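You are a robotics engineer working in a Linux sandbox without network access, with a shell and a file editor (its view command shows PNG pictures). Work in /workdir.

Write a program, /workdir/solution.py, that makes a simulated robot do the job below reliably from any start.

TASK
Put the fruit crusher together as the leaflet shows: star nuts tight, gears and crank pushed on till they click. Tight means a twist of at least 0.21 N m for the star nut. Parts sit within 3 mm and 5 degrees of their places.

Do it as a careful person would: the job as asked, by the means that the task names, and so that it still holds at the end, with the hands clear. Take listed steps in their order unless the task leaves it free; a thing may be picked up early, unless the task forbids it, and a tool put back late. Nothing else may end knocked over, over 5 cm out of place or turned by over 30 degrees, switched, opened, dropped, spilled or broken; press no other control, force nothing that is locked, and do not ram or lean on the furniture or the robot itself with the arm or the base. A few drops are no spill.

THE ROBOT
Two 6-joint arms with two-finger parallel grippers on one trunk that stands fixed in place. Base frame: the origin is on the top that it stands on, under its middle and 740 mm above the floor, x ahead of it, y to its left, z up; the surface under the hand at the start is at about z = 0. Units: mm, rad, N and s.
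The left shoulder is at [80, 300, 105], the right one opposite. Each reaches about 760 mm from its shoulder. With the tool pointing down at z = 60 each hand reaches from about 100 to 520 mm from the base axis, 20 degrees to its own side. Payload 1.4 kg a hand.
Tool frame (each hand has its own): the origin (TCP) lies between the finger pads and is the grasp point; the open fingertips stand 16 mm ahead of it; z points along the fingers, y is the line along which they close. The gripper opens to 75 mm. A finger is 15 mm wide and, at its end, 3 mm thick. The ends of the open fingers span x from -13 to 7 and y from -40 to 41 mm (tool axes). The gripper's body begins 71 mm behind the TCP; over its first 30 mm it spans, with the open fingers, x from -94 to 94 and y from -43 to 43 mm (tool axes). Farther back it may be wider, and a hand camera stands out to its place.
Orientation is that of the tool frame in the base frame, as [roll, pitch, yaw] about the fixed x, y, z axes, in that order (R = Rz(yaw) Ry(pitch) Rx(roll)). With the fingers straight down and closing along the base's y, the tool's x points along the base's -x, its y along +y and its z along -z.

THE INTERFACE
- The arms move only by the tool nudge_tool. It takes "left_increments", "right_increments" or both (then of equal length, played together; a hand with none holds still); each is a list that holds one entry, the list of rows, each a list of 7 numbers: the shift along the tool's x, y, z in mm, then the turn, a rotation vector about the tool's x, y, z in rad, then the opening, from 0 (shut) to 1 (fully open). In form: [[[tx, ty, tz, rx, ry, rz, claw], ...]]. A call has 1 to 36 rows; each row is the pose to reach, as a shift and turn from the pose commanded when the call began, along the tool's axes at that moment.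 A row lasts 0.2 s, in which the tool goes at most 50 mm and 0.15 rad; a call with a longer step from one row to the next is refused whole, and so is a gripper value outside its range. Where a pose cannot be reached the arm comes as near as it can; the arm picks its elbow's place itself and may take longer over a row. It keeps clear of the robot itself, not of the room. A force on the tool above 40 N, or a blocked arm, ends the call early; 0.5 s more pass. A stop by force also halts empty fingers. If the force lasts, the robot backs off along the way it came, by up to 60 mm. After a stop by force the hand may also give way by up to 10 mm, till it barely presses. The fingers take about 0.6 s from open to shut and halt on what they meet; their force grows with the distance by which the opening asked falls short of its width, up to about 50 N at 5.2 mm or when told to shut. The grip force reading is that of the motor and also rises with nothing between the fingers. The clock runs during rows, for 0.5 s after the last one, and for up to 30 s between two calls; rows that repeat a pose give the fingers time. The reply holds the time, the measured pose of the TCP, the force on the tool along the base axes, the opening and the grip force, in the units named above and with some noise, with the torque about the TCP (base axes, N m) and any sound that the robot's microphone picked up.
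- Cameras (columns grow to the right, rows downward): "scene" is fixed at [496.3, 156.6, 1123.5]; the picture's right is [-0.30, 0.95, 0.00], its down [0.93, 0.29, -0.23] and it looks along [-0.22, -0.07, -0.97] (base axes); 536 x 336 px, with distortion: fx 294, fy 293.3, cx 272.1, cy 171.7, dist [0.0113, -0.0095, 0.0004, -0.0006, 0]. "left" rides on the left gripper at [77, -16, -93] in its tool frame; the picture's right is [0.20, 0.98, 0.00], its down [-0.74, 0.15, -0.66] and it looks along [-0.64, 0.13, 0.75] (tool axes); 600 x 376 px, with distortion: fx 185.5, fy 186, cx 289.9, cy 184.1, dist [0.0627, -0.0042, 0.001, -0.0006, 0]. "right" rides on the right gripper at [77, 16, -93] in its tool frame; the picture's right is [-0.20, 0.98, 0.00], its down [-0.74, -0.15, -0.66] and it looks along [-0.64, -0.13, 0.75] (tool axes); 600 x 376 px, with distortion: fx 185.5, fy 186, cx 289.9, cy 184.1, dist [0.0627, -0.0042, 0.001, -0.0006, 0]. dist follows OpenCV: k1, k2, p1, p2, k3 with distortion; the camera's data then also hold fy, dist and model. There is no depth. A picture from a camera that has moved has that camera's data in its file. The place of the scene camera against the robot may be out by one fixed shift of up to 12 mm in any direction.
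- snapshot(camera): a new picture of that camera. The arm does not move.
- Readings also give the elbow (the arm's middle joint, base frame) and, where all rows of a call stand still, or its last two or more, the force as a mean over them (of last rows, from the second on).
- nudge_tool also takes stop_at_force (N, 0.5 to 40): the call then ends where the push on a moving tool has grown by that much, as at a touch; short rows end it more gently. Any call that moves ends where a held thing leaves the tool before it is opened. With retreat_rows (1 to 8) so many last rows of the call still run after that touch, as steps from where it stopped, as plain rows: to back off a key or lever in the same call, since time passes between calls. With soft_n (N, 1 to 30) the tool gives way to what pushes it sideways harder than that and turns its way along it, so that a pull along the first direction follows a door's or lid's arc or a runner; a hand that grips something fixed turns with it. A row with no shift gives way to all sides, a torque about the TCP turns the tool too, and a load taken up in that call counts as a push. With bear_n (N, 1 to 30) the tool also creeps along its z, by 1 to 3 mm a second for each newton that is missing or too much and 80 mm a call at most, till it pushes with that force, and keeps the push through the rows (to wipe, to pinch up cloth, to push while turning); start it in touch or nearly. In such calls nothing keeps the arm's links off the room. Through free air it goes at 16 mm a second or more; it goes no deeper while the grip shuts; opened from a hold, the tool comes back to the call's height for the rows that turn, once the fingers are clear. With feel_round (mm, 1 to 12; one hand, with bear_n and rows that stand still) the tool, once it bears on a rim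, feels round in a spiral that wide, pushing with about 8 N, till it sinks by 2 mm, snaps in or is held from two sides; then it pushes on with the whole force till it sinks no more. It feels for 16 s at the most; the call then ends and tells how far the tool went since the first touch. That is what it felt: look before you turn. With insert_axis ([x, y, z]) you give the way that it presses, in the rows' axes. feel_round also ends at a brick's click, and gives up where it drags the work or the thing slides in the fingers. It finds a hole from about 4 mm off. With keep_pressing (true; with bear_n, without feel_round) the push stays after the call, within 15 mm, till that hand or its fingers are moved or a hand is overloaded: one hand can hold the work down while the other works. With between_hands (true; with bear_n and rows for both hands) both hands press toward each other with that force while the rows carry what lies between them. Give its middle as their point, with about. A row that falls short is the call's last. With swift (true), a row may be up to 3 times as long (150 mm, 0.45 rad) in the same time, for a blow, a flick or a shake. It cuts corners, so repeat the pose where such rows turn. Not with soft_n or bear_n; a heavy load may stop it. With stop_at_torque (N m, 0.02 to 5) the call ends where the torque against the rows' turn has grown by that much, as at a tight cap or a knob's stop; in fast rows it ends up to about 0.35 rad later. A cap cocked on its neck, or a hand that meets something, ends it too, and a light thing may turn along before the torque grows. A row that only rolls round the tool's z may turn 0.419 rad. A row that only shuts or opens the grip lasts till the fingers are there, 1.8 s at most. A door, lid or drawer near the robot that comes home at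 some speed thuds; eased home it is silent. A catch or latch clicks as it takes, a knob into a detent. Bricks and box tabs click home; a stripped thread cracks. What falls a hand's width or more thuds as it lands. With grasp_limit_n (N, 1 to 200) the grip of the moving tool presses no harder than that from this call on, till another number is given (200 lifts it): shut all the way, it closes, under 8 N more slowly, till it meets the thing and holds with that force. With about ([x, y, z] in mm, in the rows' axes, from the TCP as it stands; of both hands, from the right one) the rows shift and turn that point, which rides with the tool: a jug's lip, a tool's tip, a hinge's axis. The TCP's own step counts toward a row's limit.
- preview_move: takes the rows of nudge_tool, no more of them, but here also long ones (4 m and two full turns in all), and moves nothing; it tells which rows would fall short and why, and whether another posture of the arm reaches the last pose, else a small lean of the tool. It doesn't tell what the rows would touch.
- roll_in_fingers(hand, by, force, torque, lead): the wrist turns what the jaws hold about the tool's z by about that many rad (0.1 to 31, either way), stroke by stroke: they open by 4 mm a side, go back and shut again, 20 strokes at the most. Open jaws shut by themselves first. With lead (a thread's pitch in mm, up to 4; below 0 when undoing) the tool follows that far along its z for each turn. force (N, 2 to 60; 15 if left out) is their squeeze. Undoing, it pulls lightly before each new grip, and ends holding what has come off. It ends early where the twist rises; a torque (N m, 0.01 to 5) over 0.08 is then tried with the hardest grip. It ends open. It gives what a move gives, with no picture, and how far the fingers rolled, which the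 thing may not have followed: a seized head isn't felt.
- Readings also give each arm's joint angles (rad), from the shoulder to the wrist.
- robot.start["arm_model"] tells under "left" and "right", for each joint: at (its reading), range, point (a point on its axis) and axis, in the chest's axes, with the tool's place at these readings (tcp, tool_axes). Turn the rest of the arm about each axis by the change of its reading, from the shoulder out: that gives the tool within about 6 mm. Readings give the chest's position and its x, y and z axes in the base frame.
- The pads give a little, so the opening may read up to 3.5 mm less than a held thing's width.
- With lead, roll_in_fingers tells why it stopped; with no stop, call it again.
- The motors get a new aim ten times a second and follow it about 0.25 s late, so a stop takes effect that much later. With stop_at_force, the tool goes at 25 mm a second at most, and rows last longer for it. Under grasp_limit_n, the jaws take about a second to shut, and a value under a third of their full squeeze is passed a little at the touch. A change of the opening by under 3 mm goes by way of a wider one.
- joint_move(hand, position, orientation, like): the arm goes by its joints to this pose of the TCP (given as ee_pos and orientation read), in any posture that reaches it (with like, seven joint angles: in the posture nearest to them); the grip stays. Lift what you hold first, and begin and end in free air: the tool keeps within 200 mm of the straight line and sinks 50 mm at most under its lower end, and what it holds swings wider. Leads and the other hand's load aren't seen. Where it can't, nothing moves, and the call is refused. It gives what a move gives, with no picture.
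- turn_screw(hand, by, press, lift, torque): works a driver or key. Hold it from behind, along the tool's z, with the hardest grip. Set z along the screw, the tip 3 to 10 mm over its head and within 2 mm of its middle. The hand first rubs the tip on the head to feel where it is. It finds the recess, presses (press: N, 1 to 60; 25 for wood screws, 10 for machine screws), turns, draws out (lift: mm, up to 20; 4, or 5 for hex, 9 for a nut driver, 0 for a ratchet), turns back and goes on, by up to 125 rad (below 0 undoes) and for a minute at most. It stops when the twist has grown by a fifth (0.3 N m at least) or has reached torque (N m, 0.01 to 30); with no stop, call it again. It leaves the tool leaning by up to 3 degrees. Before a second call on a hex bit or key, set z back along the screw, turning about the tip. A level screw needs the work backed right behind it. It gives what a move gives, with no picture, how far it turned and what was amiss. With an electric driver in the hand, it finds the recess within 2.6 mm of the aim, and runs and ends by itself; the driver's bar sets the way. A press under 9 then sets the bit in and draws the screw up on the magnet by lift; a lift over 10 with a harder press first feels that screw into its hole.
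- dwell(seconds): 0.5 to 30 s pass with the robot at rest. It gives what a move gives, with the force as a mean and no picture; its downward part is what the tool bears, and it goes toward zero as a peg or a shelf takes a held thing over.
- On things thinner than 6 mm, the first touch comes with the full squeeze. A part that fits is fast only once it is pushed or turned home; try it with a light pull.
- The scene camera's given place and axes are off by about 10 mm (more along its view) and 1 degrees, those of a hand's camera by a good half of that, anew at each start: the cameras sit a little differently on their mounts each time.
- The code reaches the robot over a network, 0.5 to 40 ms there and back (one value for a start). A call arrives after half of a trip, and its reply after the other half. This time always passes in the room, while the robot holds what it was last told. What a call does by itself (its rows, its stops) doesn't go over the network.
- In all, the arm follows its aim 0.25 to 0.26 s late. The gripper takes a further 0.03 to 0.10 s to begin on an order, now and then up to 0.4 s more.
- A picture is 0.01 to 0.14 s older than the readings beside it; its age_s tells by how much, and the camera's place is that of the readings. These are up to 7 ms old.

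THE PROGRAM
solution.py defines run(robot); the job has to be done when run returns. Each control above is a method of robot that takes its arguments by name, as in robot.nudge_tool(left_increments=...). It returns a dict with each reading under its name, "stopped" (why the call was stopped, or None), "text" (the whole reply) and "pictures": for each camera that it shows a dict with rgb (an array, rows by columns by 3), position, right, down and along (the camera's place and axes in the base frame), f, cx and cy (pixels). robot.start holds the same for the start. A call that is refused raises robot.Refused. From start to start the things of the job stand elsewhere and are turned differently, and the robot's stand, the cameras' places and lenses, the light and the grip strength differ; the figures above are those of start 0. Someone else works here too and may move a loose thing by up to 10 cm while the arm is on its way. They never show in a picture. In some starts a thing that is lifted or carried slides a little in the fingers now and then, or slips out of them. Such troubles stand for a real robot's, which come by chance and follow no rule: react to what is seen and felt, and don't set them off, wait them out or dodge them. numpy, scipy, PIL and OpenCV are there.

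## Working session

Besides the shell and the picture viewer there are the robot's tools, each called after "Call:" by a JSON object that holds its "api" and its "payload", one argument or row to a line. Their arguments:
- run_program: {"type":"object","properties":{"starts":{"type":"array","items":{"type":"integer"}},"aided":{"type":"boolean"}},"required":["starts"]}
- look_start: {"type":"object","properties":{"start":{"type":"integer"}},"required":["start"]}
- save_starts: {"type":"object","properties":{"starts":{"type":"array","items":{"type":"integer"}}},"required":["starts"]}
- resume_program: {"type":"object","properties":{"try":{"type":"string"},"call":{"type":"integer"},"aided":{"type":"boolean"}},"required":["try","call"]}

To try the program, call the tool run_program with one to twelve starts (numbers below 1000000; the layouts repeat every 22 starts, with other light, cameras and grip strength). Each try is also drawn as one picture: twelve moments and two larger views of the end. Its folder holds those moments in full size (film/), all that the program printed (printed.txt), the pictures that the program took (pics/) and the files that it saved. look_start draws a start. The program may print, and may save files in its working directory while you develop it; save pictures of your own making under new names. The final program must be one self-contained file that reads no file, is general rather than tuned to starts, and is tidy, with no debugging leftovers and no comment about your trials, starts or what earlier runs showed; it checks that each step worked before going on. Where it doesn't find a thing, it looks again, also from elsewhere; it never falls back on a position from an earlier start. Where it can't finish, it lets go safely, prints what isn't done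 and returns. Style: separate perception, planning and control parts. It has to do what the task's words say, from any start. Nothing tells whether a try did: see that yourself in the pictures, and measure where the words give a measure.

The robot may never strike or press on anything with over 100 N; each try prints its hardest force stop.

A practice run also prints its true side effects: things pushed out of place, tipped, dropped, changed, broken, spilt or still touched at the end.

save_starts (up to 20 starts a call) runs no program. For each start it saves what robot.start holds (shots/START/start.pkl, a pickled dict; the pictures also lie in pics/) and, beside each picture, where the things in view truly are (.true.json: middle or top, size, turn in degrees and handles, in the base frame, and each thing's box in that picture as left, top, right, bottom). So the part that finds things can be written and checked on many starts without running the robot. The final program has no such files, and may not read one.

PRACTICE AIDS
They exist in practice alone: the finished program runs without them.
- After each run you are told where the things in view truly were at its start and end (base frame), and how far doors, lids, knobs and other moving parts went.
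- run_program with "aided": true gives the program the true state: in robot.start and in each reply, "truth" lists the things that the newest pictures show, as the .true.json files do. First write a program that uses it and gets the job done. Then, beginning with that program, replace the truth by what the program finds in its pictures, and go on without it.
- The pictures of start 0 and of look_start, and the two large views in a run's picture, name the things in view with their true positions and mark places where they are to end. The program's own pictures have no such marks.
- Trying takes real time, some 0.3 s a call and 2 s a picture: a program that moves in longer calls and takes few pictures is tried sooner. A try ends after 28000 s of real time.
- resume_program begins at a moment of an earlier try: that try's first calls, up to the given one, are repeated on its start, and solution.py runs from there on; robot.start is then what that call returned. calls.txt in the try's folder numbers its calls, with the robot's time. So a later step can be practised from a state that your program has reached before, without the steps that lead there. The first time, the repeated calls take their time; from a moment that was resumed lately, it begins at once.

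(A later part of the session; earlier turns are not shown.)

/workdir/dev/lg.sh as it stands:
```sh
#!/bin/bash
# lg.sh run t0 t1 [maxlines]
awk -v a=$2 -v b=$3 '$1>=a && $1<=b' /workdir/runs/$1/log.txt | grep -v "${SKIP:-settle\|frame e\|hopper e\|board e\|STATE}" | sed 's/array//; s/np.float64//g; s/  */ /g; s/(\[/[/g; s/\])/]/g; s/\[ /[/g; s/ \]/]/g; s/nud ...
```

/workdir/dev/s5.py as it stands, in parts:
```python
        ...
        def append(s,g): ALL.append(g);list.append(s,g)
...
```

```bash
cd /workdir/src; cat j_finding.py i_eyes.py
```

```text
# ======================================================================
# Perception III: finding things that may lie anywhere
# ======================================================================

CELL = 3.0
KIND_GROUPS = {(FRAME,): ("green",), (BLACK_ROLLER,): ("black",), (HOPPER, DISH, WHITE_ROLLER): ("white", "grey"),
               (CRANK,): ("red",), (NUT, BLACK_GEAR): ("black",), (BEARING,): ("brass",), (WHITE_GEAR,): ("white",)}
LYING_FLAT = spread((20, 20, 0.4), (0.4, 0.4, 15))


class Guess(Thing):
    """That a thing of some kind lies at some place: a belief of its own, with what each picture says to it."""

    def __init__(self, kind, placed, covariance):
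        super().__init__(Belief(), kind)
        self.put(None, placed, covariance)
        self.sightings = {}

    @property
    def support(self):
        return sum(min(s.share, s.length / 150)
                   * max(min(s.score - LIKELY_FIT, max(s.tint - 0.12, s.edges - 0.72)), -0.15)
                   for s in self.sightings.values())

    @property
    def is_seen_from_two_sides(self):
        rays = np.array([unit(picture.pose[:3, 3] - self.middle) for picture, sighting in self.sightings.items()
                         if sighting.score > LIKELY_FIT and sighting.share > 0.5])
        return len(rays) > 1 and (rays @ rays.T).min() < math.cos(15 * DEG)

    def is_like(self, other):
        if self.kind is other.kind and self.kind.drive_end:
            return norm((self.pose - other.pose)[:3, 3]) < 5 and abs(self.pose[:3, 2] @ other.pose[:3, 2]) > 0.96
        return (self.kind is other.kind and norm(self.middle - other.middle) < 5
                and self.kind.angle_between(self.pose, other.pose) < 16 * DEG)


class Finder:
    """Gathers pictures, guesses from each what lies where, and weighs each guess in all the others."""

    CONVINCING, LEAD = 0.25, 0.06

    def __init__(self, eyes):
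        self.eyes, self.world = eyes, eyes.world
        self.album, self.guesses, self.challenged, self.studied = [], [], [], 0

    def __enter__(self):
        self.unknowns = len(self.world.belief.unknowns)
        return self

    def __exit__(self, *_):
        self.world.belief.keep_first(self.unknowns)

    def add(self, picture):
        picture.camera = picture.camera.frozen()
        self.album.append(picture)

    def missing(self, kind):
        return [thing for thing in self.world.things if thing.kind is kind and not thing.known]

    def patches(self, picture, tints, height):
        """The middles and areas of tinted patches that no known thing explains, the largest first."""
        xs, ys = np.arange(*WORK_AREA[0], CELL), np.arange(*WORK_AREA[1], CELL)
        points = grid(xs, ys, height)
        seen = apply(inverse(picture.pose), points)
        colours = picture.colours(picture.project(seen).reshape(len(xs), len(ys), 2))
        tinted = np.max([picture.likeness(colours, tint) for tint in tints], axis=0).ravel() > 0.5
        rays = unit(picture.pose[:3, 3] - points)
        tinted &= rays[:, 2] > 0.4
        if "white" in tints:
            tinted &= (points - rays * height / rays[:, 2:])[:, 0] < self.world.board.middle[0] + TABLE_FRONT
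        covers = self.eyes.covers(picture) + [(STAND, inverse(picture.pose))]
        tinted[tinted] = picture.in_sight(seen[tinted], covers, margin=4.0)
        mask = cv2.morphologyEx(tinted.reshape(len(xs), len(ys)).astype(np.uint8), cv2.MORPH_CLOSE, np.ones((3, 3)))
        _, _, stats, middles = cv2.connectedComponentsWithStats(mask)
        patches = [(np.array([xs[0] + CELL * row, ys[0] + CELL * column, height]), CELL ** 2 * cells)
                   for (column, row), cells in zip(middles[1:], stats[1:, cv2.CC_STAT_AREA])]
        return sorted(patches, key=lambda patch: -patch[1])[:14]

    def hints(self, overview):
        """Where the scene camera shows something that is tinted like a missing thing."""
        return [spot for kinds, tints in KIND_GROUPS.items() for spot, area in self.patches(overview, tints, 22.0)
                if any(self.missing(kind) and kind.patch_area[0] < area < kind.patch_area[1] for kind in kinds)]

    def wishes(self, hints):
        """Points to look at, and how much each is wished for: hints and guesses most, and where a thing last was."""
        cells = grid(np.arange(*WORK_AREA[0], 40) + 20, np.arange(*WORK_AREA[1], 40) + 20, 22)
        points = np.vstack([cells, *hints])
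        wishes = np.array([np.clip((110 - self.world.beyond_board(point)[0]) / 80, 0.03, 1) for point in points])
        wishes[len(cells):] *= 15
        for shape, placed in self.world.bodies():
            wishes *= np.linalg.norm((points - apply(placed, shape.middle))[:, :2], axis=1) > shape.radius / 2
            wishes *= in_the_open([(shape, placed)], apply(placed, shape.middle) + 2000 * Z, points)
        places = [thing.middle * (1, 1, 0) + 22 * Z for thing in self.world.things if thing.was_known and not thing.known]
        for place in places:
            wishes *= 1 + 6 * (np.linalg.norm(points - place, axis=1) < 120)
        spots = [(place, 60) for place in places]
        for guess in self.guesses:
            ends = apply(guess.pose, guess.shape.middle + np.outer(SIGNS, guess.shape.high - guess.shape.middle) / 2)
            spots += [(end * (1, 1, 0) + 22 * Z, 150 * min(guess.support, 0.3)) for end in ends]
        points, wishes = np.vstack([points, *(spot for spot, _ in spots)]), np.r_[wishes, [wish for _, wish in spots]]
        return points[wishes > 0], wishes[wishes > 0]

    def ways_to_lie(self, kind, spot):
        """The poses that a thing can have at a spot, and how freely it may depart from them."""
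        step = np.clip(12 / kind.shape.radius, 10 * DEG, 30 * DEG)
        halves = [PI / (kind.symmetry if abs(rest[2, 2]) > 0.99 else 1) for rest in kind.rests]
        turns = [rot_z(yaw) @ rest for rest, half in zip(kind.rests, halves) for yaw in np.arange(-half, half - 0.01, step)]
        beyond, outward = self.world.beyond_board(spot)
        if kind is FRAME or abs(beyond) > min(kind.shape.radius + 8, 45):
            level = BOARD_TOP if kind is FRAME or beyond < 0 else 0.0
            return [kind.standing(t, *spot[:2], level) for t in turns], spread((3, 3, 0.4), (0.4, 0.4, step / 3 / DEG))
        poses = [kind.standing(t, *spot[:2], BOARD_TOP if beyond < 2 else 0.0) for t in turns]
        for tilt in (10, 20, 30) if kind.round else (20,):
            leaning = turn(np.cross(Z, outward) * tilt * DEG * min(30 / kind.shape.radius, 1))
            poses += [kind.standing(leaning @ t, *spot[:2], 1.0) for t in turns]
        lean = min(150 / kind.shape.radius, 6)
        return poses, spread(4, (lean, lean, step / 3 / DEG))

    def weigh(self, guess, picture):
        """Lets a picture speak for or against a guess, and refine it."""
        if norm(picture.pose[:3, 3] - guess.middle) > 420 and guess.kind is not FRAME:
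            return
        view = copy.copy(picture)
        anchor = self.world.frame if self.world.frame.known else picture.camera
        error = self.world.belief.covariance_of(picture.camera.jacobian_from(anchor))
        view.camera = Body(guess.belief, None, picture.pose, error)
        sighting = self.eyes.sight(view, guess)
        if sighting.share > 0.3:
            guess.sightings[picture] = sighting
            if sighting.seen:
                self.eyes.accept(view, guess, guess.shape, sighting, guess.kind.round)

    def rough_scores(self, evidence, shape, placed, offsets):
        """How well the shape fits when shifted by each offset, times the share of it that shows; and that share."""
        picture = evidence.picture
        back = inverse(picture.pose)
        contour = Contour(picture, shape, back @ placed, picture.covers, most=70)
        if len(contour.pixels) < 12:
            return np.zeros(len(offsets)), 0.0
        blur = np.clip(shape.radius / 35 * picture.focal[0] / norm(apply(back @ placed, shape.middle)), 1.2, 3.2)
        points = apply(back @ placed, contour.edges.points) + (offsets @ back[:3, :3].T)[:, None]
        return contour.share * evidence.scores(contour, picture.project(points), round(2 * blur) / 2 + 0.2), contour.share

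    def guesses_at(self, pictures, kind, spot):
        """The likeliest ways for a thing of this kind to lie near a spot, each weighed in the first of the pictures."""
        reach = kind.patch_offset
        steps = np.linspace(-reach, reach, 2 * int(reach / max(2.3, kind.shape.radius / 22) + 1) + 1)
        offsets, rough, guesses = grid(steps, steps, 0), [], []
        poses, covariance = self.ways_to_lie(kind, spot)
        maps = [picture.evidence_round(spot, kind.shape.radius + reach) for picture in pictures]
        for placed in poses:
            scores, shares = map(sum, zip(*(self.rough_scores(evidence, kind.shape, placed, offsets) for evidence in maps)))
            rough.append(((scores.max() + 0.15) / (shares + 0.6), moved(placed, offsets[scores.argmax()])))
        for _, placed in sorted(rough, key=lambda pair: -pair[0]):
            if sum(guess.pose[2, :3] @ placed[2, :3] > 0.7 for guess in guesses) >= 1 + 5 // len(kind.rests) or len(guesses) > 8:
                continue
            guesses.append(Guess(kind, placed, covariance + spread(np.array([1, 1, 0]) * (1.5 + kind.shape.radius / 30), 0)))
            self.weigh(guesses[-1], pictures[0])
            if len(guesses) > 2 and max(guess.support for guess in guesses) < -0.04:
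                break
        return guesses

    def pursue(self, picture, kind, spot, helpers):
        """Adds to the guesses what a picture, with so many others, suggests at a spot; each is weighed in all."""
        others = [other for other in self.album if other is not picture]
        qualities = view_quality(np.array([other.pose for other in self.album]), spot, self.world.bodies())
        others.sort(key=lambda other: -qualities[self.album.index(other)])
        helpers = [other for other in others[:helpers] if qualities[self.album.index(other)] > 0.1]
        for guess in sorted(self.guesses_at([picture] + helpers, kind, spot), key=lambda guess: -guess.support)[:5]:
            if guess.support > 0 and not any(guess.is_like(other) for other in self.guesses):
                for other in others:
                    if guess.support > -0.1:
                        self.weigh(guess, other)
                self.guesses.append(guess)

    def is_sure(self, guess):
        """Whether the pictures bear a guess out, and better than any other for the same place."""
        rivals = [other.support for other in self.guesses if other.overlaps(guess) and not other.is_like(guess)]
        return (guess.support > self.CONVINCING and guess.is_seen_from_two_sides
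                and guess.support > max(rivals, default=0) + self.LEAD * (len(guess.sightings) < 6))

    def adopt(self, guess):
        """Takes a guess for one of the missing things of its kind; these lie level unless something props them."""
        thing, level = self.missing(guess.kind)[0], guess.kind.at_rest(guess.pose, self.world.ground(guess.middle))
        thing.put(None, level, LYING_FLAT)
        unlevel = max(abs(thing.middle[2] - guess.middle[2]) / 3, guess.kind.angle_between(level, guess.pose) / (7 * DEG))
        if unlevel > (1 if self.world.straddles_edge(guess) else 3):
            thing.put(None, guess.pose, spread(10, 10))
        for picture, sighting in guess.sightings.items():
            if sighting.score > LIKELY_FIT:
                self.eyes.accept(picture, thing, thing.shape, sighting, thing.kind.round)
        self.eyes.tell_ends_apart(thing, guess.sightings)

    def challenge(self, guess):
        """Seeks other ways for the thing to lie at a guess's place, in the pictures that show it best."""
        pictures = sorted(guess.sightings, key=lambda picture: -guess.sightings[picture].length)
        for picture in pictures[:2 * (len(guess.kind.rests) > 1)]:
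            self.pursue(picture, guess.kind, guess.middle, 0)
        reversed_guess = Guess(guess.kind, turned(guess.pose, PI * Z, guess.pose[:3, 3]), spread((2, 2, 0.4), (0.4, 0.4, 2)))
        if not guess.kind.drive_end and not any(reversed_guess.is_like(other) for other in self.guesses):
            for picture in pictures:
                self.weigh(reversed_guess, picture)
            self.guesses.append(reversed_guess)
        self.challenged.append(guess.middle)

    def settle(self, forced=False):
        """Takes the guesses that have become sure into the world, and drops those that cannot hold."""
        for guess in sorted(self.guesses, key=lambda guess: -guess.support):
            if guess.support > self.CONVINCING and all(norm(guess.middle - place) > 15 for place in self.challenged):
                self.challenge(guess)
        for guess in sorted(self.guesses, key=lambda guess: -guess.support):
            if guess.support < 0 or not self.missing(guess.kind) or not self.world.has_room(guess):
                self.guesses.remove(guess)
            elif self.is_sure(guess) or forced and guess.support > self.CONVINCING / 2:
                self.adopt(guess)
                self.guesses.remove(guess)

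    def leads(self, pictures, kinds):
        """The patches in the pictures that may be things of these kinds, the most promising first."""
        leads, least = [], min(kind.patch_area[0] for kind in kinds)
        for picture in pictures:
            leads += [(view_quality(picture.pose[None], spot)[0] * min(area / least, 4), picture, spot, area)
                      for spot, area in self.patches(picture, KIND_GROUPS[kinds], 22.0) if area > least]
        return [lead[1:] for lead in sorted(leads, key=lambda lead: -lead[0]) if lead[0] > 0.25]

    def study(self):
        """Goes through the pictures that are new."""
        new, self.studied = self.album[self.studied:], len(self.album)
        for guess, picture in itertools.product(self.guesses, new):
            self.weigh(guess, picture)
        for kinds in (kinds for kinds in KIND_GROUPS if any(map(self.missing, kinds))):
            tried = []
            for picture, spot, area in self.leads(new, kinds):
                found = [thing for thing in self.world.things if thing.known and thing.kind in kinds]
                tries = sum(norm(spot - other) < 25 for other in tried)
                if tries < 3 and all(norm(spot - thing.middle) > 0.9 * thing.shape.radius for thing in found):
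                    tried.append(spot)
                    for kind in filter(self.missing, kinds):
                        if kind.patch_area[0] < area < kind.patch_area[1]:
                            self.pursue(picture, kind, spot, 2 * (tries == 1))
                    self.settle()
        self.settle()
# ======================================================================
# Perception II: looking at things that are roughly known
# ======================================================================

OPEN_FINGERS = open_fingers_shape()


class Eyes:
    def __init__(self, robot, world):
        self.robot, self.world, self.rng = robot, world, np.random.default_rng(0)
        self.board_hues = {}
        given = robot.start["pictures"]["scene"]
        axes = np.column_stack([given["right"], given["down"], given["along"]])
        self.scene_camera = Body(world.belief, None, pose(Rotation.from_matrix(axes).as_matrix(), given["position"]),
                                 spread((11, 11, 18), 0.8))

    def overview(self):
        """A new picture of the scene camera."""
        picture = Picture(self.robot.snapshot(camera="scene")["pictures"]["scene"], self.scene_camera)
        picture.covers = [(shape, inverse(picture.pose) @ placed)
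                          for hand in self.world.hands for shape, placed in hand.bodies()]
        self.gauge_light(picture)
        return picture

    def picture(self, hand):
        """A new picture of a hand's camera."""
        picture = Picture(self.robot.snapshot(camera=hand.name)["pictures"][hand.name], hand.camera)
        bodies = hand.bodies()[:3] + self.world.other(hand).bodies()
        picture.covers = [(shape, inverse(hand.camera.pose) @ placed) for shape, placed in bodies]
        self.gauge_light(picture)
        return picture

    def covers(self, picture, but=None):
        back = inverse(picture.pose)
        return picture.covers + [(shape, back @ placed) for shape, placed in self.world.bodies(but)]

    def gauge_light(self, picture):
        """Finds the colour that the bare board has in the picture."""
        board = self.world.board
        grid = np.stack(np.meshgrid(np.arange(-140, 141, 20), np.arange(-400, 401, 20), 0), -1).reshape(-1, 3)
        points = apply(inverse(picture.pose) @ board.pose, grid)
        points = points[picture.in_sight(points, self.covers(picture), margin=6.0)]
        colours = self.board_hues.setdefault(picture.camera, [])
        if len(points) > 12 or not colours:
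            pixels = picture.project(points)[None] if len(points) > 12 else self.rng.random((1, 500, 2)) * picture.size
            colours.append(np.median(picture.colours(pixels)[0], axis=0))
        hue = np.median([colour / colour[1] for colour in colours], axis=0)
        picture.board_colour = hue * math.sqrt(colours[-1][1] * np.median([colour[1] for colour in colours]))

    def sight(self, picture, thing, slack=0.0, twist=np.zeros(6), seek=True, tint_weight=TINT_WEIGHT):
        """Fits the thing near where it is believed to be, or a twist away; slack is a covariance to search beyond that."""
        covariance = thing.belief.covariance_of(thing.jacobian_from(picture.camera))
        covariance = 1.5 * covariance + slack + thing.about_middle(spread(0.3, 0.2))
        return fit_shape(picture, thing.shape, inverse(picture.pose) @ thing.pose @ from_twist(twist), covariance,
                         self.covers(picture, thing), self.rng if seek else None, tint_weight)

    def best_around(self, picture, thing, slack, least_length, tries=20):
        """The best fit as far around as the covariance slack; since glare may hide a tint, some tries go by edges alone."""
        twists = self.rng.multivariate_normal(np.zeros(6), slack, tries) * np.linspace(0, 1.3, tries)[:, None]
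        return max((self.sight(picture, thing, slack / 4, twist, tint_weight=TINT_WEIGHT * (count % 3 != 1))
                    for count, twist in enumerate(twists)), key=lambda s: s.score * (s.length > least_length))

    def follow(self, picture, thing, slack=None, enough=SURE_FIT):
        """Learns from the picture where the thing is, and returns the sighting.

        If it fits less than enough where it should be, it is sought as far around as the covariance slack.
        """
        sought, nearest = (self.sight(picture, thing, seek=seek) for seek in (True, False))
        sighting = nearest if nearest.score > sought.score - 0.03 else sought
        if slack is not None and sighting.score < enough and sighting.length > 20:
            other = self.best_around(picture, thing, slack, 0.6 * sighting.length)
            if other.score > max(sighting.score + 0.12, GOOD_FIT + 0.05) and other.length > 40:
                self.world.belief.loosen(thing, slack)
                sighting = other
        if sighting.seen:
            self.accept(picture, thing, thing.shape, sighting, thing.kind.round)
            self.tell_ends_apart(thing, {picture: sighting})
        return sighting

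    def check_loose_things(self, picture, but=None):
        """Forgets the things that the picture should show lying about, and does not."""
        for thing in self.world.things:
            if thing.kind.grips and thing.known and not thing.parent and thing is not but:
                if norm(thing.middle - picture.pose[:3, 3]) < 400:
                    sighting = self.sight(picture, thing)
                    self.tell_ends_apart(thing, {picture: sighting})
                    if sighting.score < POOR_FIT and sighting.share > 0.6 and sighting.length > 60:
                        thing.forget()

    def tell_ends_apart(self, thing, sightings):
        """The pictures of a loose roller vote on which end of it is the drive end."""
        if thing.kind.drive_end and not thing.parent:
            for (picture, sighting), sign in itertools.product(sightings.items(), SIGNS):
                if sighting.seen:
                    placed = sighting.placed @ rot_x(PI * (sign < 0))
                    end = fit_shape(picture, thing.kind.drive_end, placed, spread(0.4, 0.3),
                                    self.covers(picture, thing) + [(BARREL, placed)], self.rng)
                    thing.votes += sign * (end.edges - 0.3) * min(end.length / 60, 1)
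            if thing.votes < 0:
                thing.put(None, thing.pose @ rot_x(PI), spread((2, 2, 0.5), (0.5, 0.5, 2)))
                thing.votes = -thing.votes

    def accept(self, picture, body, shape, sighting, is_round=False):
        """Takes a sighting into the belief, allowing for errors that all of its edges share."""
        middle = apply(sighting.placed, shape.middle)
        pixel, reach = norm(middle) / picture.focal[0], min(shape.radius, norm(middle) / 2)
        across = math.hypot(0.1, 0.15 * pixel)
        shared = spread((across, across, across * max(norm(middle) / reach, 1)), across / reach / DEG)
        to_body = adjoint(inverse(sighting.placed) @ axes_pose(middle, X, middle))
        shared = to_body @ shared @ to_body.T + is_round * np.diag([0, 0, 0, 0, 0, 1.0])
        damping = np.linalg.inv(np.eye(6) + sighting.information @ shared)

        def pull():
            residual = to_twist(inverse(body.pose) @ picture.pose @ sighting.placed)
            return damping @ (sighting.information @ residual + sighting.pull)

        body.belief.fuse(body.jacobian_from(picture.camera), damping @ sighting.information, pull)

    def find_own_fingers(self, hand, picture):
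        """Finds how the camera sits on the hand, from the open fingers in its picture."""
        covariance = self.world.belief.covariance_of(hand.tool.jacobian_from(hand.camera))
        expected = inverse(hand.camera.local)
        sighting = max((fit_shape(picture, OPEN_FINGERS, expected, 1.5 * covariance, [], self.rng) for _ in range(3)),
                       key=lambda s: s.score)
        if sighting.score > 0.45:
            self.accept(picture, hand.tool, OPEN_FINGERS, sighting)
        return sighting
```

```bash
cd /workdir/dev; SKIP='frame e\|hopper e\|board e\|STATE\|stops so far\|settle' W=210 ./lg.sh 026_start62 1355 1530 60; grep -n "view" ../runs/026_start62/log.txt | sed 's/  */ /g' | cut -c1-200 | sed -n '8,32p'
```

```text
1355.6 p165l nut e0.77 t0.06 sh0.85 len181 d [2.5 2.7 -1.4] [-3.3 0.8 -17.5] WIDE from 0.33 
1355.6 DONE 8 star nut [-0.7 -1.9 -0.2 2.1 -1.6 0.] ([-95., 0., 119.], 4.0, 0) [[290.0, 110.0], 90.0)]
1367.3 view [238.8 520.6 190.9] [0.3 -0.6 -0.7] cpu282 []
1378.3 view [212.8 378.3 216.5] [-0.1 -0.1 -1.] cpu284 ['star nut'] []
1382.5 view [366.9 405. 247.] [0.1 0.2 -1.] cpu286 ['star nut'] []
1390.7 view [218.3 -141.2 213.] [0.3 -0.2 -0.9] cpu287 ['star nut'] []
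1395.2 view [315. -287.6 221.4] [0.1 -0.2 -1.] cpu289 ['star nut'] []
1399.8 view [392. -20.8 196.6] [-0.1 -0.4 -0.9] cpu290 ['star nut'] []
1407.3 view [73.7 -99. 196.2] [0.6 0.5 -0.6] cpu291 ['star nut'] []
1415.1 view [345.4 -121. 199.6] [0.4 -0.3 -0.9] cpu293 ['star nut'] []
1423.1 view [505.2 -254.4 235.6] [-0.2 0.3 -0.9] cpu294 ['star nut'] []
1434.3 view [114.2 540.3 200.6] [0.5 -0.2 -0.8] cpu295 ['star nut'] []
1441.2 view [409.6 270.2 214.5] [-0. 0.1 -1.] cpu297 ['star nut'] []
1444.9 view [316.1 422.8 206.5] [-0. 0.7 -0.7] cpu298 ['star nut'] []
1455.5 view [489.9 225.2 185.] [0.2 -0.9 -0.5] cpu299 ['star nut'] []
1461.8 view [50.9 163.2 175.2] [0.3 -0.8 -0.5] cpu301 ['star nut'] []
1466.8 view [108.2 8.5 173.3] [0.5 -0.7 -0.6] cpu303 ['star nut'] []
1477.9 view [308.5 233. 266.5] [0.1 0.2 -1.] cpu305 ['star nut'] []
1484.3 view [70.2 452.4 198.] [0.4 0.2 -0.9] cpu307 ['star nut'] [('star nut', [89.0, 444.0, 12.0], (0.16))]
1492.7 view [206.8 422.3 164.2] [-0.6 0.6 -0.5] cpu310 ['star nut'] [('star nut', [88.0, 443.0, 12.0], (0.17))]
1502.5 view [215. 563.6 190.8] [0.4 -0.6 -0.7] cpu312 ['star nut'] [('star nut', [88.0, 443.0, 12.0], (0.23))]
1507.4 view [398.4 539.6 208.2] [0.6 -0.3 -0.8] cpu314 ['star nut'] [('star nut', [88.0, 443.0, 12.0], (0.17))]
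1507.4 adopt star nut [88.4 443.4 11.6] [-0. 0. -1.] 0.17 7 ([-192., 331., 0.], 49.0, 180)
1507.4 == star nut left lies [88.5 443.7 11.5] grip [0. -0.5 0.9] [0. 3.9 4.7] rest [195.1 450. 35.3] [-0.3 0.5 -0.8] 18.0 cpu322
1521.0 p187l nut e0.72 t0.11 sh1.00 len274 d [0.5 -0. 0.1] [0. 0.1 0.8] near+-0.00 
1523.5 p188l nut e0.46 t-0.12 sh1.00 len309 d [0.2 0.4 0.4] [0.1 0.1 0.2] near+0.00 UNSEEN
1523.5 !! SETBACK the star nut is not where it was take:3335 > take:2602 > reach:2593 > watch:2573 Missing the star nut is not where it was
1523.5 FORGET star nut [88.5 443.5 11.5] recover
41: 113.3 view [ 337.4 -331.3 195.2] [ 0.1 -0.4 -0.9] cpu58 ['star nut'] []
43: 121.3 view [188.8 443. 190. ] [ 0.3 0.5 -0.8] cpu59 ['star nut'] []
46: 126.8 view [188.8 644.1 190.5] [ 0.5 -0.5 -0.7] cpu61 ['star nut'] []
49: 132.5 view [261.2 382.9 217.6] [ 0.1 -0.2 -1. ] cpu64 ['star nut'] []
52: 142.5 view [135.8 16.2 236.7] [ 0.6 -0.1 -0.8] cpu67 ['star nut'] []
54: 149.1 view [329.1 -28.4 199.5] [-0.1 -0.9 -0.5] cpu68 ['star nut'] []
56: 156.8 view [ 90.4 -137.5 271.7] [ 0.6 -0.6 -0.6] cpu71 ['star nut'] []
59: 166.0 view [409.1 36.5 245.9] [-0.4 -0.2 -0.9] cpu73 ['star nut'] []
61: 174.3 view [378. 620.2 217.6] [ 0.7 -0.3 -0.6] cpu74 ['star nut'] []
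63: 183.1 view [ 154.1 -371.8 202.6] [ 0.5 -0.4 -0.8] cpu75 ['star nut'] []
65: 189.5 view [ 477.2 -329.9 252.1] [-0.2 -0.3 -0.9] cpu77 ['star nut'] []
66: 194.9 view [ 241.8 -291.7 222.9] [-0.2 -0.7 -0.7] cpu79 ['star nut'] []
69: 203.7 view [ 49.8 542.5 196.3] [ 0.7 0. -0.8] cpu81 ['star nut'] []
72: 211.4 view [417.2 362.4 214.8] [-0. 0.1 -1. ] cpu84 ['star nut'] []
74: 215.9 view [342.7 607.3 223.6] [-0.1 0.4 -0.9] cpu85 ['star nut'] []
77: 222.0 view [117. 143.8 305.7] [ 0.4 -0.2 -0.9] cpu86 ['star nut'] []
79: 230.1 view [522.8 143.9 201.1] [-0.2 0.6 -0.7] cpu90 ['star nut'] []
81: 241.7 view [439.6 186.3 205.9] [ 0.5 -0.1 -0.9] cpu91 ['star nut'] []
83: 247.2 view [285.2 466.6 235.7] [ 0.1 0.7 -0.7] cpu93 ['star nut'] []
85: 254.8 view [ 420. -247.4 228.3] [ 0.7 -0.1 -0.7] cpu94 ['star nut'] []
375: 831.6 view [ 307.6 -248.6 218.7] [ 0.2 0.4 -0.9] cpu200 []
378: 838.7 view [388.8 -19.8 195. ] [-0.1 -0.4 -0.9] cpu201 ['star nut'] []
381: 848.4 view [210.9 401.5 216.9] [-0.1 -0.1 -1. ] cpu202 ['star nut'] []
383: 852.0 view [350.1 449.8 244.6] [ 0.1 0.2 -1. ] cpu203 ['star nut'] []
386: 855.2 view [416. 327.4 218.9] [-0. 0.1 -1. ] cpu204 ['star nut'] []
```

```bash
cd /workdir/runs/026_start62/ov; ls *nut* | tail -20; python -c "
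import cv2,glob,numpy as np
fs=[f for f in sorted(glob.glob('*nut.jpg')) if int(f[:3])>=135]
ims=[cv2.resize(cv2.imread(f),(320,320)) for f in fs][-10:]
while len(ims)%5: ims.append(np.zeros((320,320,3),np.uint8))
cv2.imwrite('/tmp/c62.png',np.vstack([np.hstack(ims[i:i+5]) for i in range(0,len(ims),5)]))"
```

```text
131_nut.jpg
132_nut.jpg
133_nut.jpg
134_nut.jpg
135_nut.jpg
157_nut.jpg
158_nut.jpg
159_nut.jpg
160_nut.jpg
161_nut.jpg
162_nut.jpg
163_nut.jpg
164_nut.jpg
165_nut.jpg
187_nut.jpg
188_nut.jpg
210_nut.jpg
211_nut.jpg
246_nut.jpg
247_nut.jpg
```

View /tmp/c62.png

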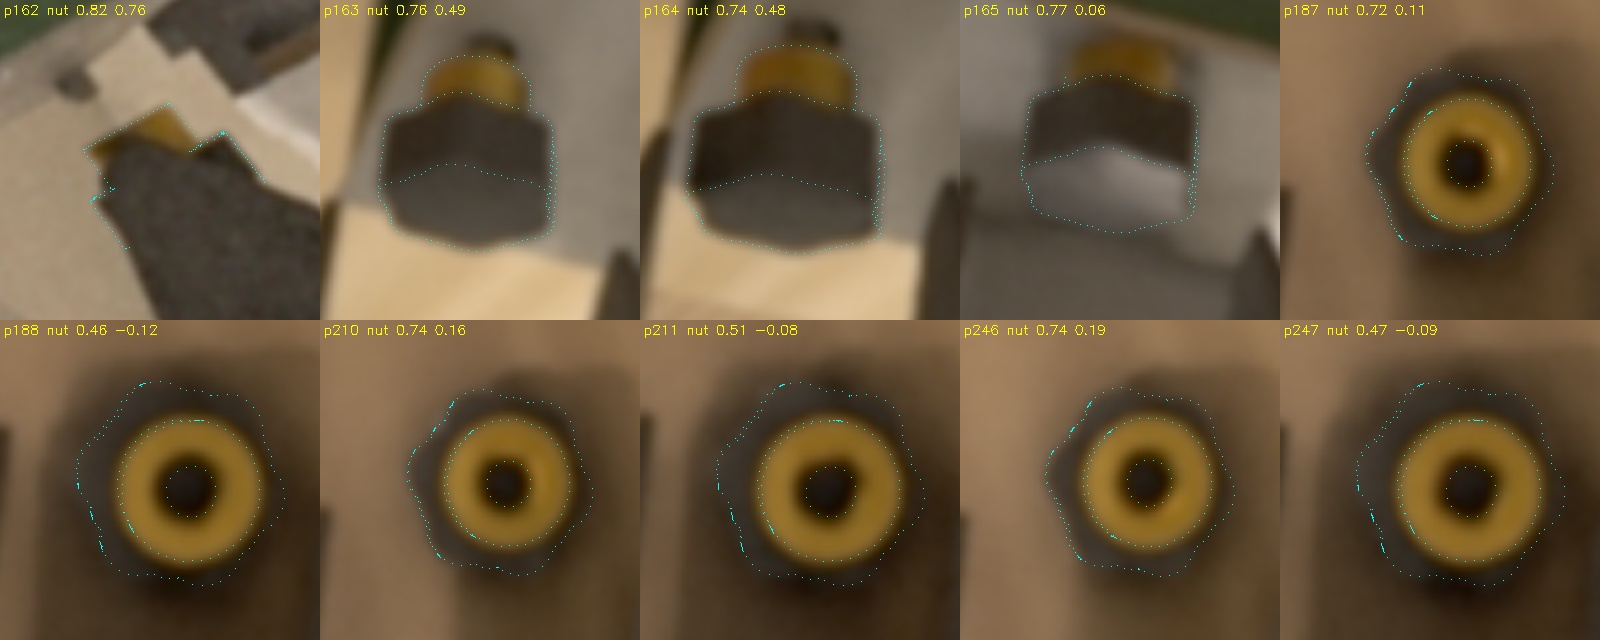

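```bash
cd /workdir/src; cat h_pictures.py b_solids.py
```

```text
# ======================================================================
# Perception I: pictures, and fitting a shape's edges to a picture
# ======================================================================

POOR_FIT, GOOD_FIT, LIKELY_FIT, SURE_FIT = 0.27, 0.36, 0.46, 0.5
TINT_WEIGHT = 0.7


def soft_step(x):
    return 1 / (1 + np.exp(-np.clip(x, -20, 20)))


def tint_likeness(colours, board_colour, tint):
    """How much each colour looks like the tint, from 0 to 1, in the light that falls on the board."""
    logs = np.log((np.maximum(colours, 0) + 4) / (board_colour + 4).astype(np.float32))
    light, red, blue = logs[..., 1], logs[..., 0] - logs[..., 1], logs[..., 2] - logs[..., 1]
    if tint == "board":
        return soft_step((light + 0.2) / 0.12)
    if tint == "brass":
        return soft_step((0.5 * red - blue - 0.38) / 0.07)
    if tint == "red":
        return soft_step((red + 0.5 * blue - 0.33) / 0.06)
    green = soft_step((-red - 0.35 * blue - 0.14) / 0.035) * (colours[..., 0] < 235)
    if tint == "green":
        return green
    if tint == "black":
        dark = soft_step((-light - 1.0 + 1.5 * np.clip(blue - red, 0, 0.35)) / 0.12)
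        return dark * (1 - green) * soft_step((0.3 - red) / 0.05) * soft_step((blue + 0.4) / 0.07)
    neutral = soft_step((blue - red - 0.18) / 0.04) * (1 - green)
    return neutral * soft_step((light + (0.65 if tint == "white" else 1.2)) / 0.13)


class Picture:
    """An image with its lens; covers are the robot's parts, in the camera's axes."""

    def __init__(self, shot, camera):
        self.image = cv2.GaussianBlur(shot["rgb"].astype(np.float32), (0, 0), 0.6)
        self.size = np.array(self.image.shape[1::-1])
        self.focal = np.array([shot["f"], shot.get("fy", shot["f"])])
        self.centre = np.array([shot["cx"], shot["cy"]])
        self.distortion = np.array(shot.get("dist", np.zeros(5)))
        self.camera, self.covers, self.board_colour = camera, [], None

    @property
    def pose(self):
        return self.camera.pose

    def evidence_round(self, point, radius):
        pixels = self.project(apply(inverse(self.pose), point + radius * grid(SIGNS, SIGNS, (-0.5, 0.5))))
        return Evidence(self, pixels.min(0) - 6, pixels.max(0) + 6)

    def project(self, points):
        """The pixels of points that are given in the camera's axes."""
        depth = np.maximum(points[..., 2], 1e-3)
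        x, y = points[..., 0] / depth, points[..., 1] / depth
        k1, k2, p1, p2, _ = self.distortion
        r2 = np.minimum(x * x + y * y, 6)
        gain = 1 + k1 * r2 + k2 * r2 * r2
        return np.stack([x * gain + 2 * p1 * x * y + p2 * (r2 + 2 * x * x),
                         y * gain + p1 * (r2 + 2 * y * y) + 2 * p2 * x * y], -1) * self.focal + self.centre

    def in_sight(self, points, covers, margin=1.0):
        """Which of the points, given in the camera's axes, are in the image and behind no cover."""
        pixels = self.project(points)
        seen = (points[:, 2] > 20) & (pixels > 3).all(1) & (pixels < self.size - 4).all(1)
        for shape, placed in covers:
            if seen.any():
                back = inverse(placed)
                seen[seen] = ~shape.hides(back[:3, 3], apply(back, points[seen]), margin)
        return seen

    def colours(self, pixels):
        """The colours at a two-dimensional array of pixels."""
        return cv2.remap(self.image, pixels.astype(np.float32), None, cv2.INTER_CUBIC, borderMode=cv2.BORDER_REPLICATE)

    def likeness(self, colours, tint):
        return tint_likeness(colours, self.board_colour, tint)


class Evidence:
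    """Maps of the edges and tints in a part of a picture, to score many placings of a contour at once."""

    def __init__(self, picture, low, high):
        self.picture, self.low = picture, np.clip(low, 0, picture.size - 4).astype(int)
        high = np.clip(high, self.low + 4, picture.size).astype(int)
        self.crop, self.maps = picture.image[self.low[1]:high[1], self.low[0]:high[0]], {}
        dx, dy = (cv2.Sobel(self.crop, cv2.CV_32F, *order, scale=1 / 8) for order in ((1, 0), (0, 1)))
        xx, xy, yy = (cv2.transform(product, np.ones((1, 3))) for product in (dx * dx, dx * dy, dy * dy))
        slopes = [np.sqrt(np.maximum(c * c * xx + 2 * c * s * xy + s * s * yy, 0))
                  for c, s, _ in (map(float, heading(k * PI / 6)) for k in range(6))]
        self.layers = {None: [slope / (slope + 10) for slope in slopes]}

    def read(self, tint, blur, layer, pixels):
        """Values from a blurred map of a tint, or with no tint from those of the edges' six directions."""
        if tint not in self.layers:
            self.layers[tint] = [self.picture.likeness(self.crop, tint)]
        if (tint, blur) not in self.maps:
            self.maps[tint, blur] = np.array([np.pad(cv2.GaussianBlur(values, (0, 0), blur), 1)
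                                              for values in self.layers[tint]])
        at = np.clip(pixels + (1.5 - self.low).astype(np.float32), 0, np.float32(self.crop.shape[1::-1]) + 1)
        return self.maps[tint, blur][layer, at[..., 1].astype(np.int32), at[..., 0].astype(np.int32)]

    def scores(self, contour, pixels, blur, tint_weight=TINT_WEIGHT):
        """How well the contour fits with its points at each of these sets of pixels."""
        pixels, weights = pixels.astype(np.float32), (contour.weights / contour.weights.sum()).astype(np.float32)
        layer = np.round(np.arctan2(contour.normals[:, 1], contour.normals[:, 0]) / (PI / 6)).astype(int) % 6
        scores = self.read(None, blur, layer, pixels) @ weights
        for tint in set(contour.edges.tints[contour.rim]):
            rim = contour.rim & (contour.edges.tints == tint)
            step = ((0.8 + 0.6 * blur) * contour.normals[rim]).astype(np.float32)
            inside, outside = (self.read(TINTS[tint], blur, 0, pixels[:, rim] + k * step) for k in (-1, 1))
            scores += tint_weight * (inside - outside) @ weights[rim]
        return scores


class Contour:
    """The edges that a shape would show in a picture, and how they move with a twist of the shape."""

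    def __init__(self, picture, shape, placed, covers, most=350):
        eye = inverse(placed)[:3, 3]
        edges, outline = shape.edges_seen_from(eye)
        seen = picture.in_sight(apply(placed, edges.points), covers)
        self.share = edges.lengths[seen].sum() / max(edges.lengths.sum(), 1e-6)
        stride = max(int(math.ceil(seen.sum() / most)), 1)
        index = np.flatnonzero(seen)[::stride]
        self.picture, self.edges, outline = picture, edges[index], outline[index]
        self.outward = unit(self.edges.normals.sum(1))
        self.move_to(placed)
        rays = self.edges.points - eye
        beside = unit(np.cross(rays, self.edges.directions))
        beside *= np.sign((beside * self.outward).sum(1))[:, None]
        passing = rays + beside * np.linalg.norm(rays, axis=1, keepdims=True) * 2 / picture.focal[0]
        self.rim = outline & (self.edges.tints > 0) & ~shape.hides(eye, eye + 3 * passing, 0.0)
        self.outward = np.where(outline[:, None], beside, self.outward)
        self.move_to(placed)
        self.length = stride * self.lengths.sum()
        self.weights = np.minimum(stride * self.lengths, 6) * self.edges.crispness * np.where(outline, 1, 0.6)

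    def move_to(self, placed):
        points = self.edges.points
        self.pixels = self.picture.project(apply(placed, points))
        shifted = self.picture.project(apply(placed, points + 0.05 * np.eye(3)[:, None]))
        by_shift = np.moveaxis(shifted - self.pixels, 0, -1) / 0.05
        self.jacobian = np.concatenate([by_shift, np.cross(points[:, None], by_shift)], -1)
        along = np.einsum("nij,nj->ni", by_shift, self.edges.directions)
        self.lengths = np.linalg.norm(along, axis=1) * self.edges.lengths
        normals = unit(np.c_[-along[:, 1], along[:, 0]])
        self.normals = normals * np.where(np.einsum("ni,nij,nj->n", normals, by_shift, self.outward) < 0, -1, 1)[:, None]
        self.slopes = np.einsum("ni,nij->nj", self.normals, self.jacobian)

    def likeness(self, colours):
        """For colours that are sampled across each edge, how much they look like its tint."""
        result = np.zeros(colours.shape[:2], np.float32)
        for tint in set(self.edges.tints[self.rim]):
            rows = self.rim & (self.edges.tints == tint)
            result[rows] = self.picture.likeness(colours[rows], TINTS[tint])
        return result

    def nearest_edges(self, reach):
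        """For each point the way to the likeliest edge along its normal, that edge's clarity, and the tint's fall."""
        steps = np.arange(-math.ceil(2 * reach) - 2.5, math.ceil(2 * reach) + 2.6, 0.5)
        across = self.pixels[:, None] + self.normals[:, None] * steps[:, None]
        along = np.c_[self.normals[:, 1], -self.normals[:, 0]][:, None]
        colours = sum(self.picture.colours(across + k * along) for k in (-1, 0, 1)) / 3
        slope = np.linalg.norm(colours[:, 2:] - colours[:, :-2], axis=2)[:, 1:-1]
        likeness = self.likeness(colours)
        fall = likeness[:, :-6] - likeness[:, 6:]
        before, here, after, steps = slope[:, :-2], slope[:, 1:-1], slope[:, 2:], steps[3:-3]
        appeal = np.sqrt(here) * np.exp(-0.5 * (steps / (1.5 * reach)) ** 2) * (1 + 1.5 * np.clip(fall, -0.4, 1))
        appeal[(here < before) | (here <= after) | (here < 2.5)] = 0
        rows, best = np.arange(len(appeal)), appeal.argmax(1)
        a, b, c = before[rows, best], here[rows, best], after[rows, best]
        found = appeal[rows, best] > 0
        ways = np.where(found, steps[best] + 0.25 * (a - c) / np.minimum(a - 2 * b + c, -1e-6), 0)
        return ways, found * b / (b + 6), fall[:, len(steps) // 2]

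    def search(self, covariance, rng, tint_weight):
        """The twist, within the covariance, that lays the edges best on the picture."""
        wander, prior = self.wander(covariance), np.linalg.inv(covariance)
        evidence = Evidence(self.picture, self.pixels.min(0) - 3 * wander - 8, self.pixels.max(0) + 3 * wander + 8)
        mean, scatter = np.zeros(6), covariance
        for blur in np.geomspace(np.clip(wander / 2.5, 1, 4), 0.7, 3 if wander < 4 else 6):
            twists = rng.multivariate_normal(mean, scatter, 400 if wander < 4 else 900, method="cholesky")
            twists[0] = mean
            pixels = (twists @ self.jacobian.reshape(-1, 6).T).reshape(len(twists), -1, 2) + self.pixels
            scores = evidence.scores(self, pixels, blur, tint_weight) - 0.002 * ((twists @ prior) * twists).sum(1)
            elite = twists[np.argsort(-scores)[:25]]
            mean, scatter = elite[:6].mean(0), 1.3 * np.cov(elite.T) + 1e-4 * covariance
        return mean

    def wander(self, covariance):
        """By how many pixels the edges may be off."""
        return math.sqrt(np.percentile(((self.slopes @ covariance) * self.slopes).sum(1), 85))


@dataclass
class Sighting:
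    """A shape's pose in a camera's axes, with what the picture tells about it and how well it fits."""
    placed: np.ndarray
    information: np.ndarray = field(default_factory=lambda: np.zeros((6, 6)))
    pull: np.ndarray = field(default_factory=lambda: np.zeros(6))
    edges: float = 0.0
    tint: float = 0.0
    share: float = 0.0
    length: float = 0.0

    @property
    def score(self):
        return 0.7 * self.edges + 0.3 * self.tint

    @property
    def seen(self):
        return self.score > GOOD_FIT and self.length > 40

    @property
    def absent(self):
        """Enough of the shape should show, and does not."""
        return self.score < POOR_FIT and self.length > 100


def measure_edges(contour, reach):
    """The ways to the picture's edges, and the weight of each in a least-squares fit."""
    ways, clarity, _ = contour.nearest_edges(reach)
    return ways, clarity * contour.weights / (6 * (0.25 * reach + 0.1) ** 2)


def robust(weights, residuals, reach):
    return weights / (1 + (residuals / (0.7 * reach)) ** 2) ** 2


def judge(contour, placed):
    """The sighting of a shape at the pose that its contour is in."""
    ways, clarity, fall = contour.nearest_edges(0.7)
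    weights = robust(clarity * contour.weights / (6 * 0.28 ** 2), ways, 0.7)
    hits = np.minimum(1.6 * clarity, 1) * np.exp(-0.5 * (ways / 0.6) ** 2)
    edges = np.average(hits, weights=contour.weights)
    rim = contour.rim & (contour.weights > 0)
    tint = np.average(fall[rim], weights=contour.weights[rim]) if rim.sum() > 4 else edges
    return Sighting(placed, (contour.slopes.T * weights) @ contour.slopes, contour.slopes.T @ (weights * ways),
                    edges, tint, contour.share, contour.length)


def fit_shape(picture, shape, expected, covariance, covers, rng=None, tint_weight=TINT_WEIGHT):
    """Finds the shape near its expected pose in the camera's axes; covariance is that of a twist of it.

    With a source of chance it is first sought all over that covariance, else only drawn to the nearest edges.
    """
    contour = Contour(picture, shape, expected, covers, most=130)
    if len(contour.pixels) < 12:
        return Sighting(expected, share=contour.share)
    placed, prior = expected, np.linalg.inv(covariance)
    if rng and contour.wander(covariance) > 1.0:
        placed = expected @ from_twist(contour.search(covariance, rng, tint_weight))
    contour = Contour(picture, shape, placed, covers)
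    for count, reach in enumerate((2.0, 1.5, 1.0, 0.8, 0.7)):
        if len(contour.pixels) < 12:
            return Sighting(expected, share=contour.share)
        ways, weights = measure_edges(contour, reach)
        strayed, step = to_twist(inverse(expected) @ placed), np.zeros(6)
        for _ in range(4):
            weighted = contour.slopes.T * robust(weights, ways - contour.slopes @ step, reach)
            step = np.linalg.solve(weighted @ contour.slopes + prior, weighted @ ways - prior @ strayed)
        placed = placed @ from_twist(step)
        if count == 1:
            contour = Contour(picture, shape, placed, covers)
        else:
            contour.move_to(placed)
    return judge(contour, placed)


# ======================================================================
# Shapes: every thing is a union of convex solids
# ======================================================================

class Solid:
    """The convex solid between two polygons with equally many corners.

    A smooth one shows no edges along its side; crispness weighs its edges in a fit.
    """

    def __init__(self, first, second, tint=None, smooth=False, crispness=1.0):
        a, b, n = np.array(first, float), np.array(second, float), len(first)
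        self.first, self.second, self.tint, self.crispness = a, b, tint, crispness
        self.corners = np.vstack([a, b])
        a_next, b_next = np.roll(a, -1, 0), np.roll(b, -1, 0)
        normals = unit(np.vstack([np.cross(b_next - a, b - a_next),
                                  np.cross(a - a[0], a_next - a[0]).sum(0),
                                  np.cross(b - b[0], b_next - b[0]).sum(0)]))
        middles = np.vstack([(a + a_next + b + b_next) / 4, a.mean(0), b.mean(0)])
        self.normals = normals * np.sign(((middles - self.corners.mean(0)) * normals).sum(1))[:, None]
        self.offsets = (self.normals * middles).sum(1)
        side = np.arange(n)
        self.starts, self.ends = np.vstack([a, b, a]), np.vstack([a_next, b_next, b])
        self.faces = np.vstack([np.c_[side, side * 0 + n], np.c_[side, side * 0 + n + 1], np.c_[side, side - 1] % n])
        self.sharp = np.r_[np.ones(2 * n, bool), np.full(n, not smooth)]

    def skin(self, spacing):
        """Points all over the surface, no farther apart than spacing."""
        def patch(p, q, r, s):
            u = np.linspace(0, 1, int(max(norm(q - p), norm(s - r)) / spacing) + 2)[:, None, None]
            v = np.linspace(0, 1, int(max(norm(r - p), norm(s - q)) / spacing) + 2)[:, None]
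            return ((p + u * (q - p)) * (1 - v) + (r + u * (s - r)) * v).reshape(-1, 3)

        a, b = self.first, self.second
        sides = [patch(a[i - 1], a[i], b[i - 1], b[i]) for i in range(len(a))]
        caps = [patch(c[i], c[i + 1], c[-1 - i], c[-2 - i]) for c in (a, b) for i in range((len(a) - 1) // 2)]
        return np.vstack(sides + caps)


def prism(outline, z0, z1, top=None, **look):
    top = outline if top is None else top
    return Solid(np.c_[outline, np.full(len(outline), z0)], np.c_[top, np.full(len(top), z1)], **look)


def rectangle(x0, x1, y0, y1):
    return np.array([[x0, y0], [x1, y0], [x1, y1], [x0, y1]], float)


def rounded(half_x, half_y, radius):
    return np.array([np.array([sx * (half_x - radius), sy * (half_y - radius)]) + radius * heading(a)[:2]
                     for k, (sx, sy) in enumerate(((1, 1), (-1, 1), (-1, -1), (1, -1)))
                     for a in (k + np.array([0, 0.5, 1])) * PI / 2])


def box(x0, x1, y0, y1, z0, z1, **look):
    return prism(rectangle(x0, x1, y0, y1), z0, z1, **look)


def circle(radius, corners):
    a = np.arange(corners) * 2 * PI / corners
    return 2 * radius / (1 + math.cos(PI / corners)) * np.c_[np.cos(a), np.sin(a)]


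def cylinder(radius, z0, z1, top_radius=None, at=(0, 0), corners=16, **look):
    return prism(circle(radius, corners) + at, z0, z1, circle(top_radius or radius, corners) + at,
                 smooth=True, **look)


def walls(inner, outer, z0, z1, inner_top=None, outer_top=None, **look):
    """The solids that fill the space between two closed outlines."""
    inner_top = inner if inner_top is None else inner_top
    outer_top = outer if outer_top is None else outer_top
    return [prism([inner[i - 1], inner[i], outer[i], outer[i - 1]], z0, z1,
                  [inner_top[i - 1], inner_top[i], outer_top[i], outer_top[i - 1]], **look)
            for i in range(len(inner))]


@dataclass
class Edges:
    """Points along edges, with the normals of the two faces that meet at each."""
    points: np.ndarray
    directions: np.ndarray
    normals: np.ndarray
    lengths: np.ndarray
    sharp: np.ndarray
    crispness: np.ndarray
    tints: np.ndarray

    def __getitem__(self, which):
        return Edges(*(values[which] for values in vars(self).values()))

    @staticmethod
    def joined(parts):
        return Edges(*(np.concatenate(values) for values in zip(*(vars(p).values() for p in parts))))

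    @staticmethod
    def of_solid(solid, spacing):
        spans = solid.ends - solid.starts
        lengths = np.linalg.norm(spans, axis=1)
        counts = np.maximum(np.round(lengths / spacing), 1).astype(int)
        edge = np.repeat(np.arange(len(spans)), counts)
        fraction = np.concatenate([(np.arange(n) + 0.5) / n for n in counts])
        return Edges(solid.starts[edge] + fraction[:, None] * spans[edge], unit(spans)[edge],
                     solid.normals[solid.faces][edge], (lengths / counts)[edge], solid.sharp[edge],
                     np.full(len(edge), solid.crispness), np.full(len(edge), TINTS.index(solid.tint)))

    @staticmethod
    def of_hole(x, y, z, radius, facing):
        """The rim of a hole in a face that looks along +z or -z."""
        a = np.arange(16) * PI / 8
        return Edges(np.c_[x + radius * np.cos(a), y + radius * np.sin(a), np.full(16, z)],
                     np.c_[-np.sin(a), np.cos(a), 0 * a], np.tile(facing * Z, (16, 2, 1)),
                     np.full(16, radius * PI / 8), np.ones(16, bool), np.ones(16), np.zeros(16, int))


TINTS = [None, "green", "brass", "white", "black", "red", "grey", "board"]


class Shape:
    """Solids and holes, with edge points for fitting and skin points for clearance."""

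    def __init__(self, solids, spacing, holes=()):
        self.solids, self.spacing, self.holes = solids, spacing, holes
        self.corners = np.vstack([s.corners for s in solids])
        self.low, self.high = self.corners.min(0), self.corners.max(0)
        self.middle = (self.low + self.high) / 2
        self.radius = np.linalg.norm(self.corners - self.middle, axis=1).max()
        self.planes = [np.array([np.c_[s.normals, -s.offsets] for s in solids if len(s.normals) == n], np.float32)
                       for n in sorted({len(s.normals) for s in solids})]

    def _distances(self, points):
        """For each solid, a lower bound of each point's distance to it; below zero inside."""
        columns = np.vstack([points.T, np.ones(len(points))]).astype(np.float32)
        return np.vstack([(planes.reshape(-1, 4) @ columns).reshape(*planes.shape[:2], -1).max(1)
                          for planes in self.planes])

    def outside_by(self, points):
        return self._distances(points).min(0)

    def edges(self):
        """All edges but those that are buried, or are only a seam in a flat face."""
        edges = Edges.joined([Edges.of_solid(s, self.spacing) for s in self.solids])
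        first, across = edges.normals[:, 0], np.cross(edges.directions, edges.normals[:, 0])
        filled = sum(self.outside_by(edges.points + 0.2 * (math.cos(a) * first + math.sin(a) * across)) < 1e-3
                     for a in (np.arange(16) + 0.5) * PI / 8)
        alone = (self._distances(edges.points) < 0.05).sum(0) == 1
        creases = edges[(filled < 15) & (alone | (np.abs(filled - 8) > 1))]
        return Edges.joined([creases] + [Edges.of_hole(*hole) for hole in self.holes])

    @functools.cache
    def skin(self, spacing):
        """Points all over the outside, about that far apart."""
        points = np.vstack([self.corners] + [s.skin(spacing) for s in self.solids])
        points = points[self.outside_by(points) > -0.1]
        return points[np.unique(np.floor(points / (0.7 * spacing)), axis=0, return_index=True)[1]]

    def hides(self, eye, points, margin):
        """Which points lie behind the shape, grown by margin, as seen from the eye."""
        rays = points - eye
        along = np.clip(rays @ (self.middle - eye) / (rays * rays).sum(1), 0, 1)
        near = np.linalg.norm(eye + along[:, None] * rays - self.middle, axis=1) < self.radius + 2 * abs(margin)
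        if near.any():
            columns, hit = rays[near].T.astype(np.float32), False
            for planes in self.planes:
                rate = (planes[..., :3].reshape(-1, 3) @ columns).reshape(*planes.shape[:2], -1) + np.float32(1e-7)
                crossing = (margin - planes @ np.append(eye, 1)).astype(np.float32)[..., None] / rate
                enters = np.where(rate < 0, crossing, 0).max(1)
                leaves = np.where(rate > 0, crossing, 1).min(1)
                hit = hit | (np.maximum(enters, 0) < np.minimum(leaves, 1)).any(0)
            near[near] = hit
        return near

    def edges_seen_from(self, eye):
        """The edges that are in sight, and which of them lie on an outline."""
        edges = self.edges
        facing = np.einsum("nkj,nj->nk", edges.normals, eye - edges.points) > 0
        outline = facing[:, 0] != facing[:, 1]
        index = np.flatnonzero(outline | (edges.sharp & facing[:, 0]))
        index = index[~self.hides(eye, edges.points[index], -0.08)]
        return edges[index], outline[index]
```

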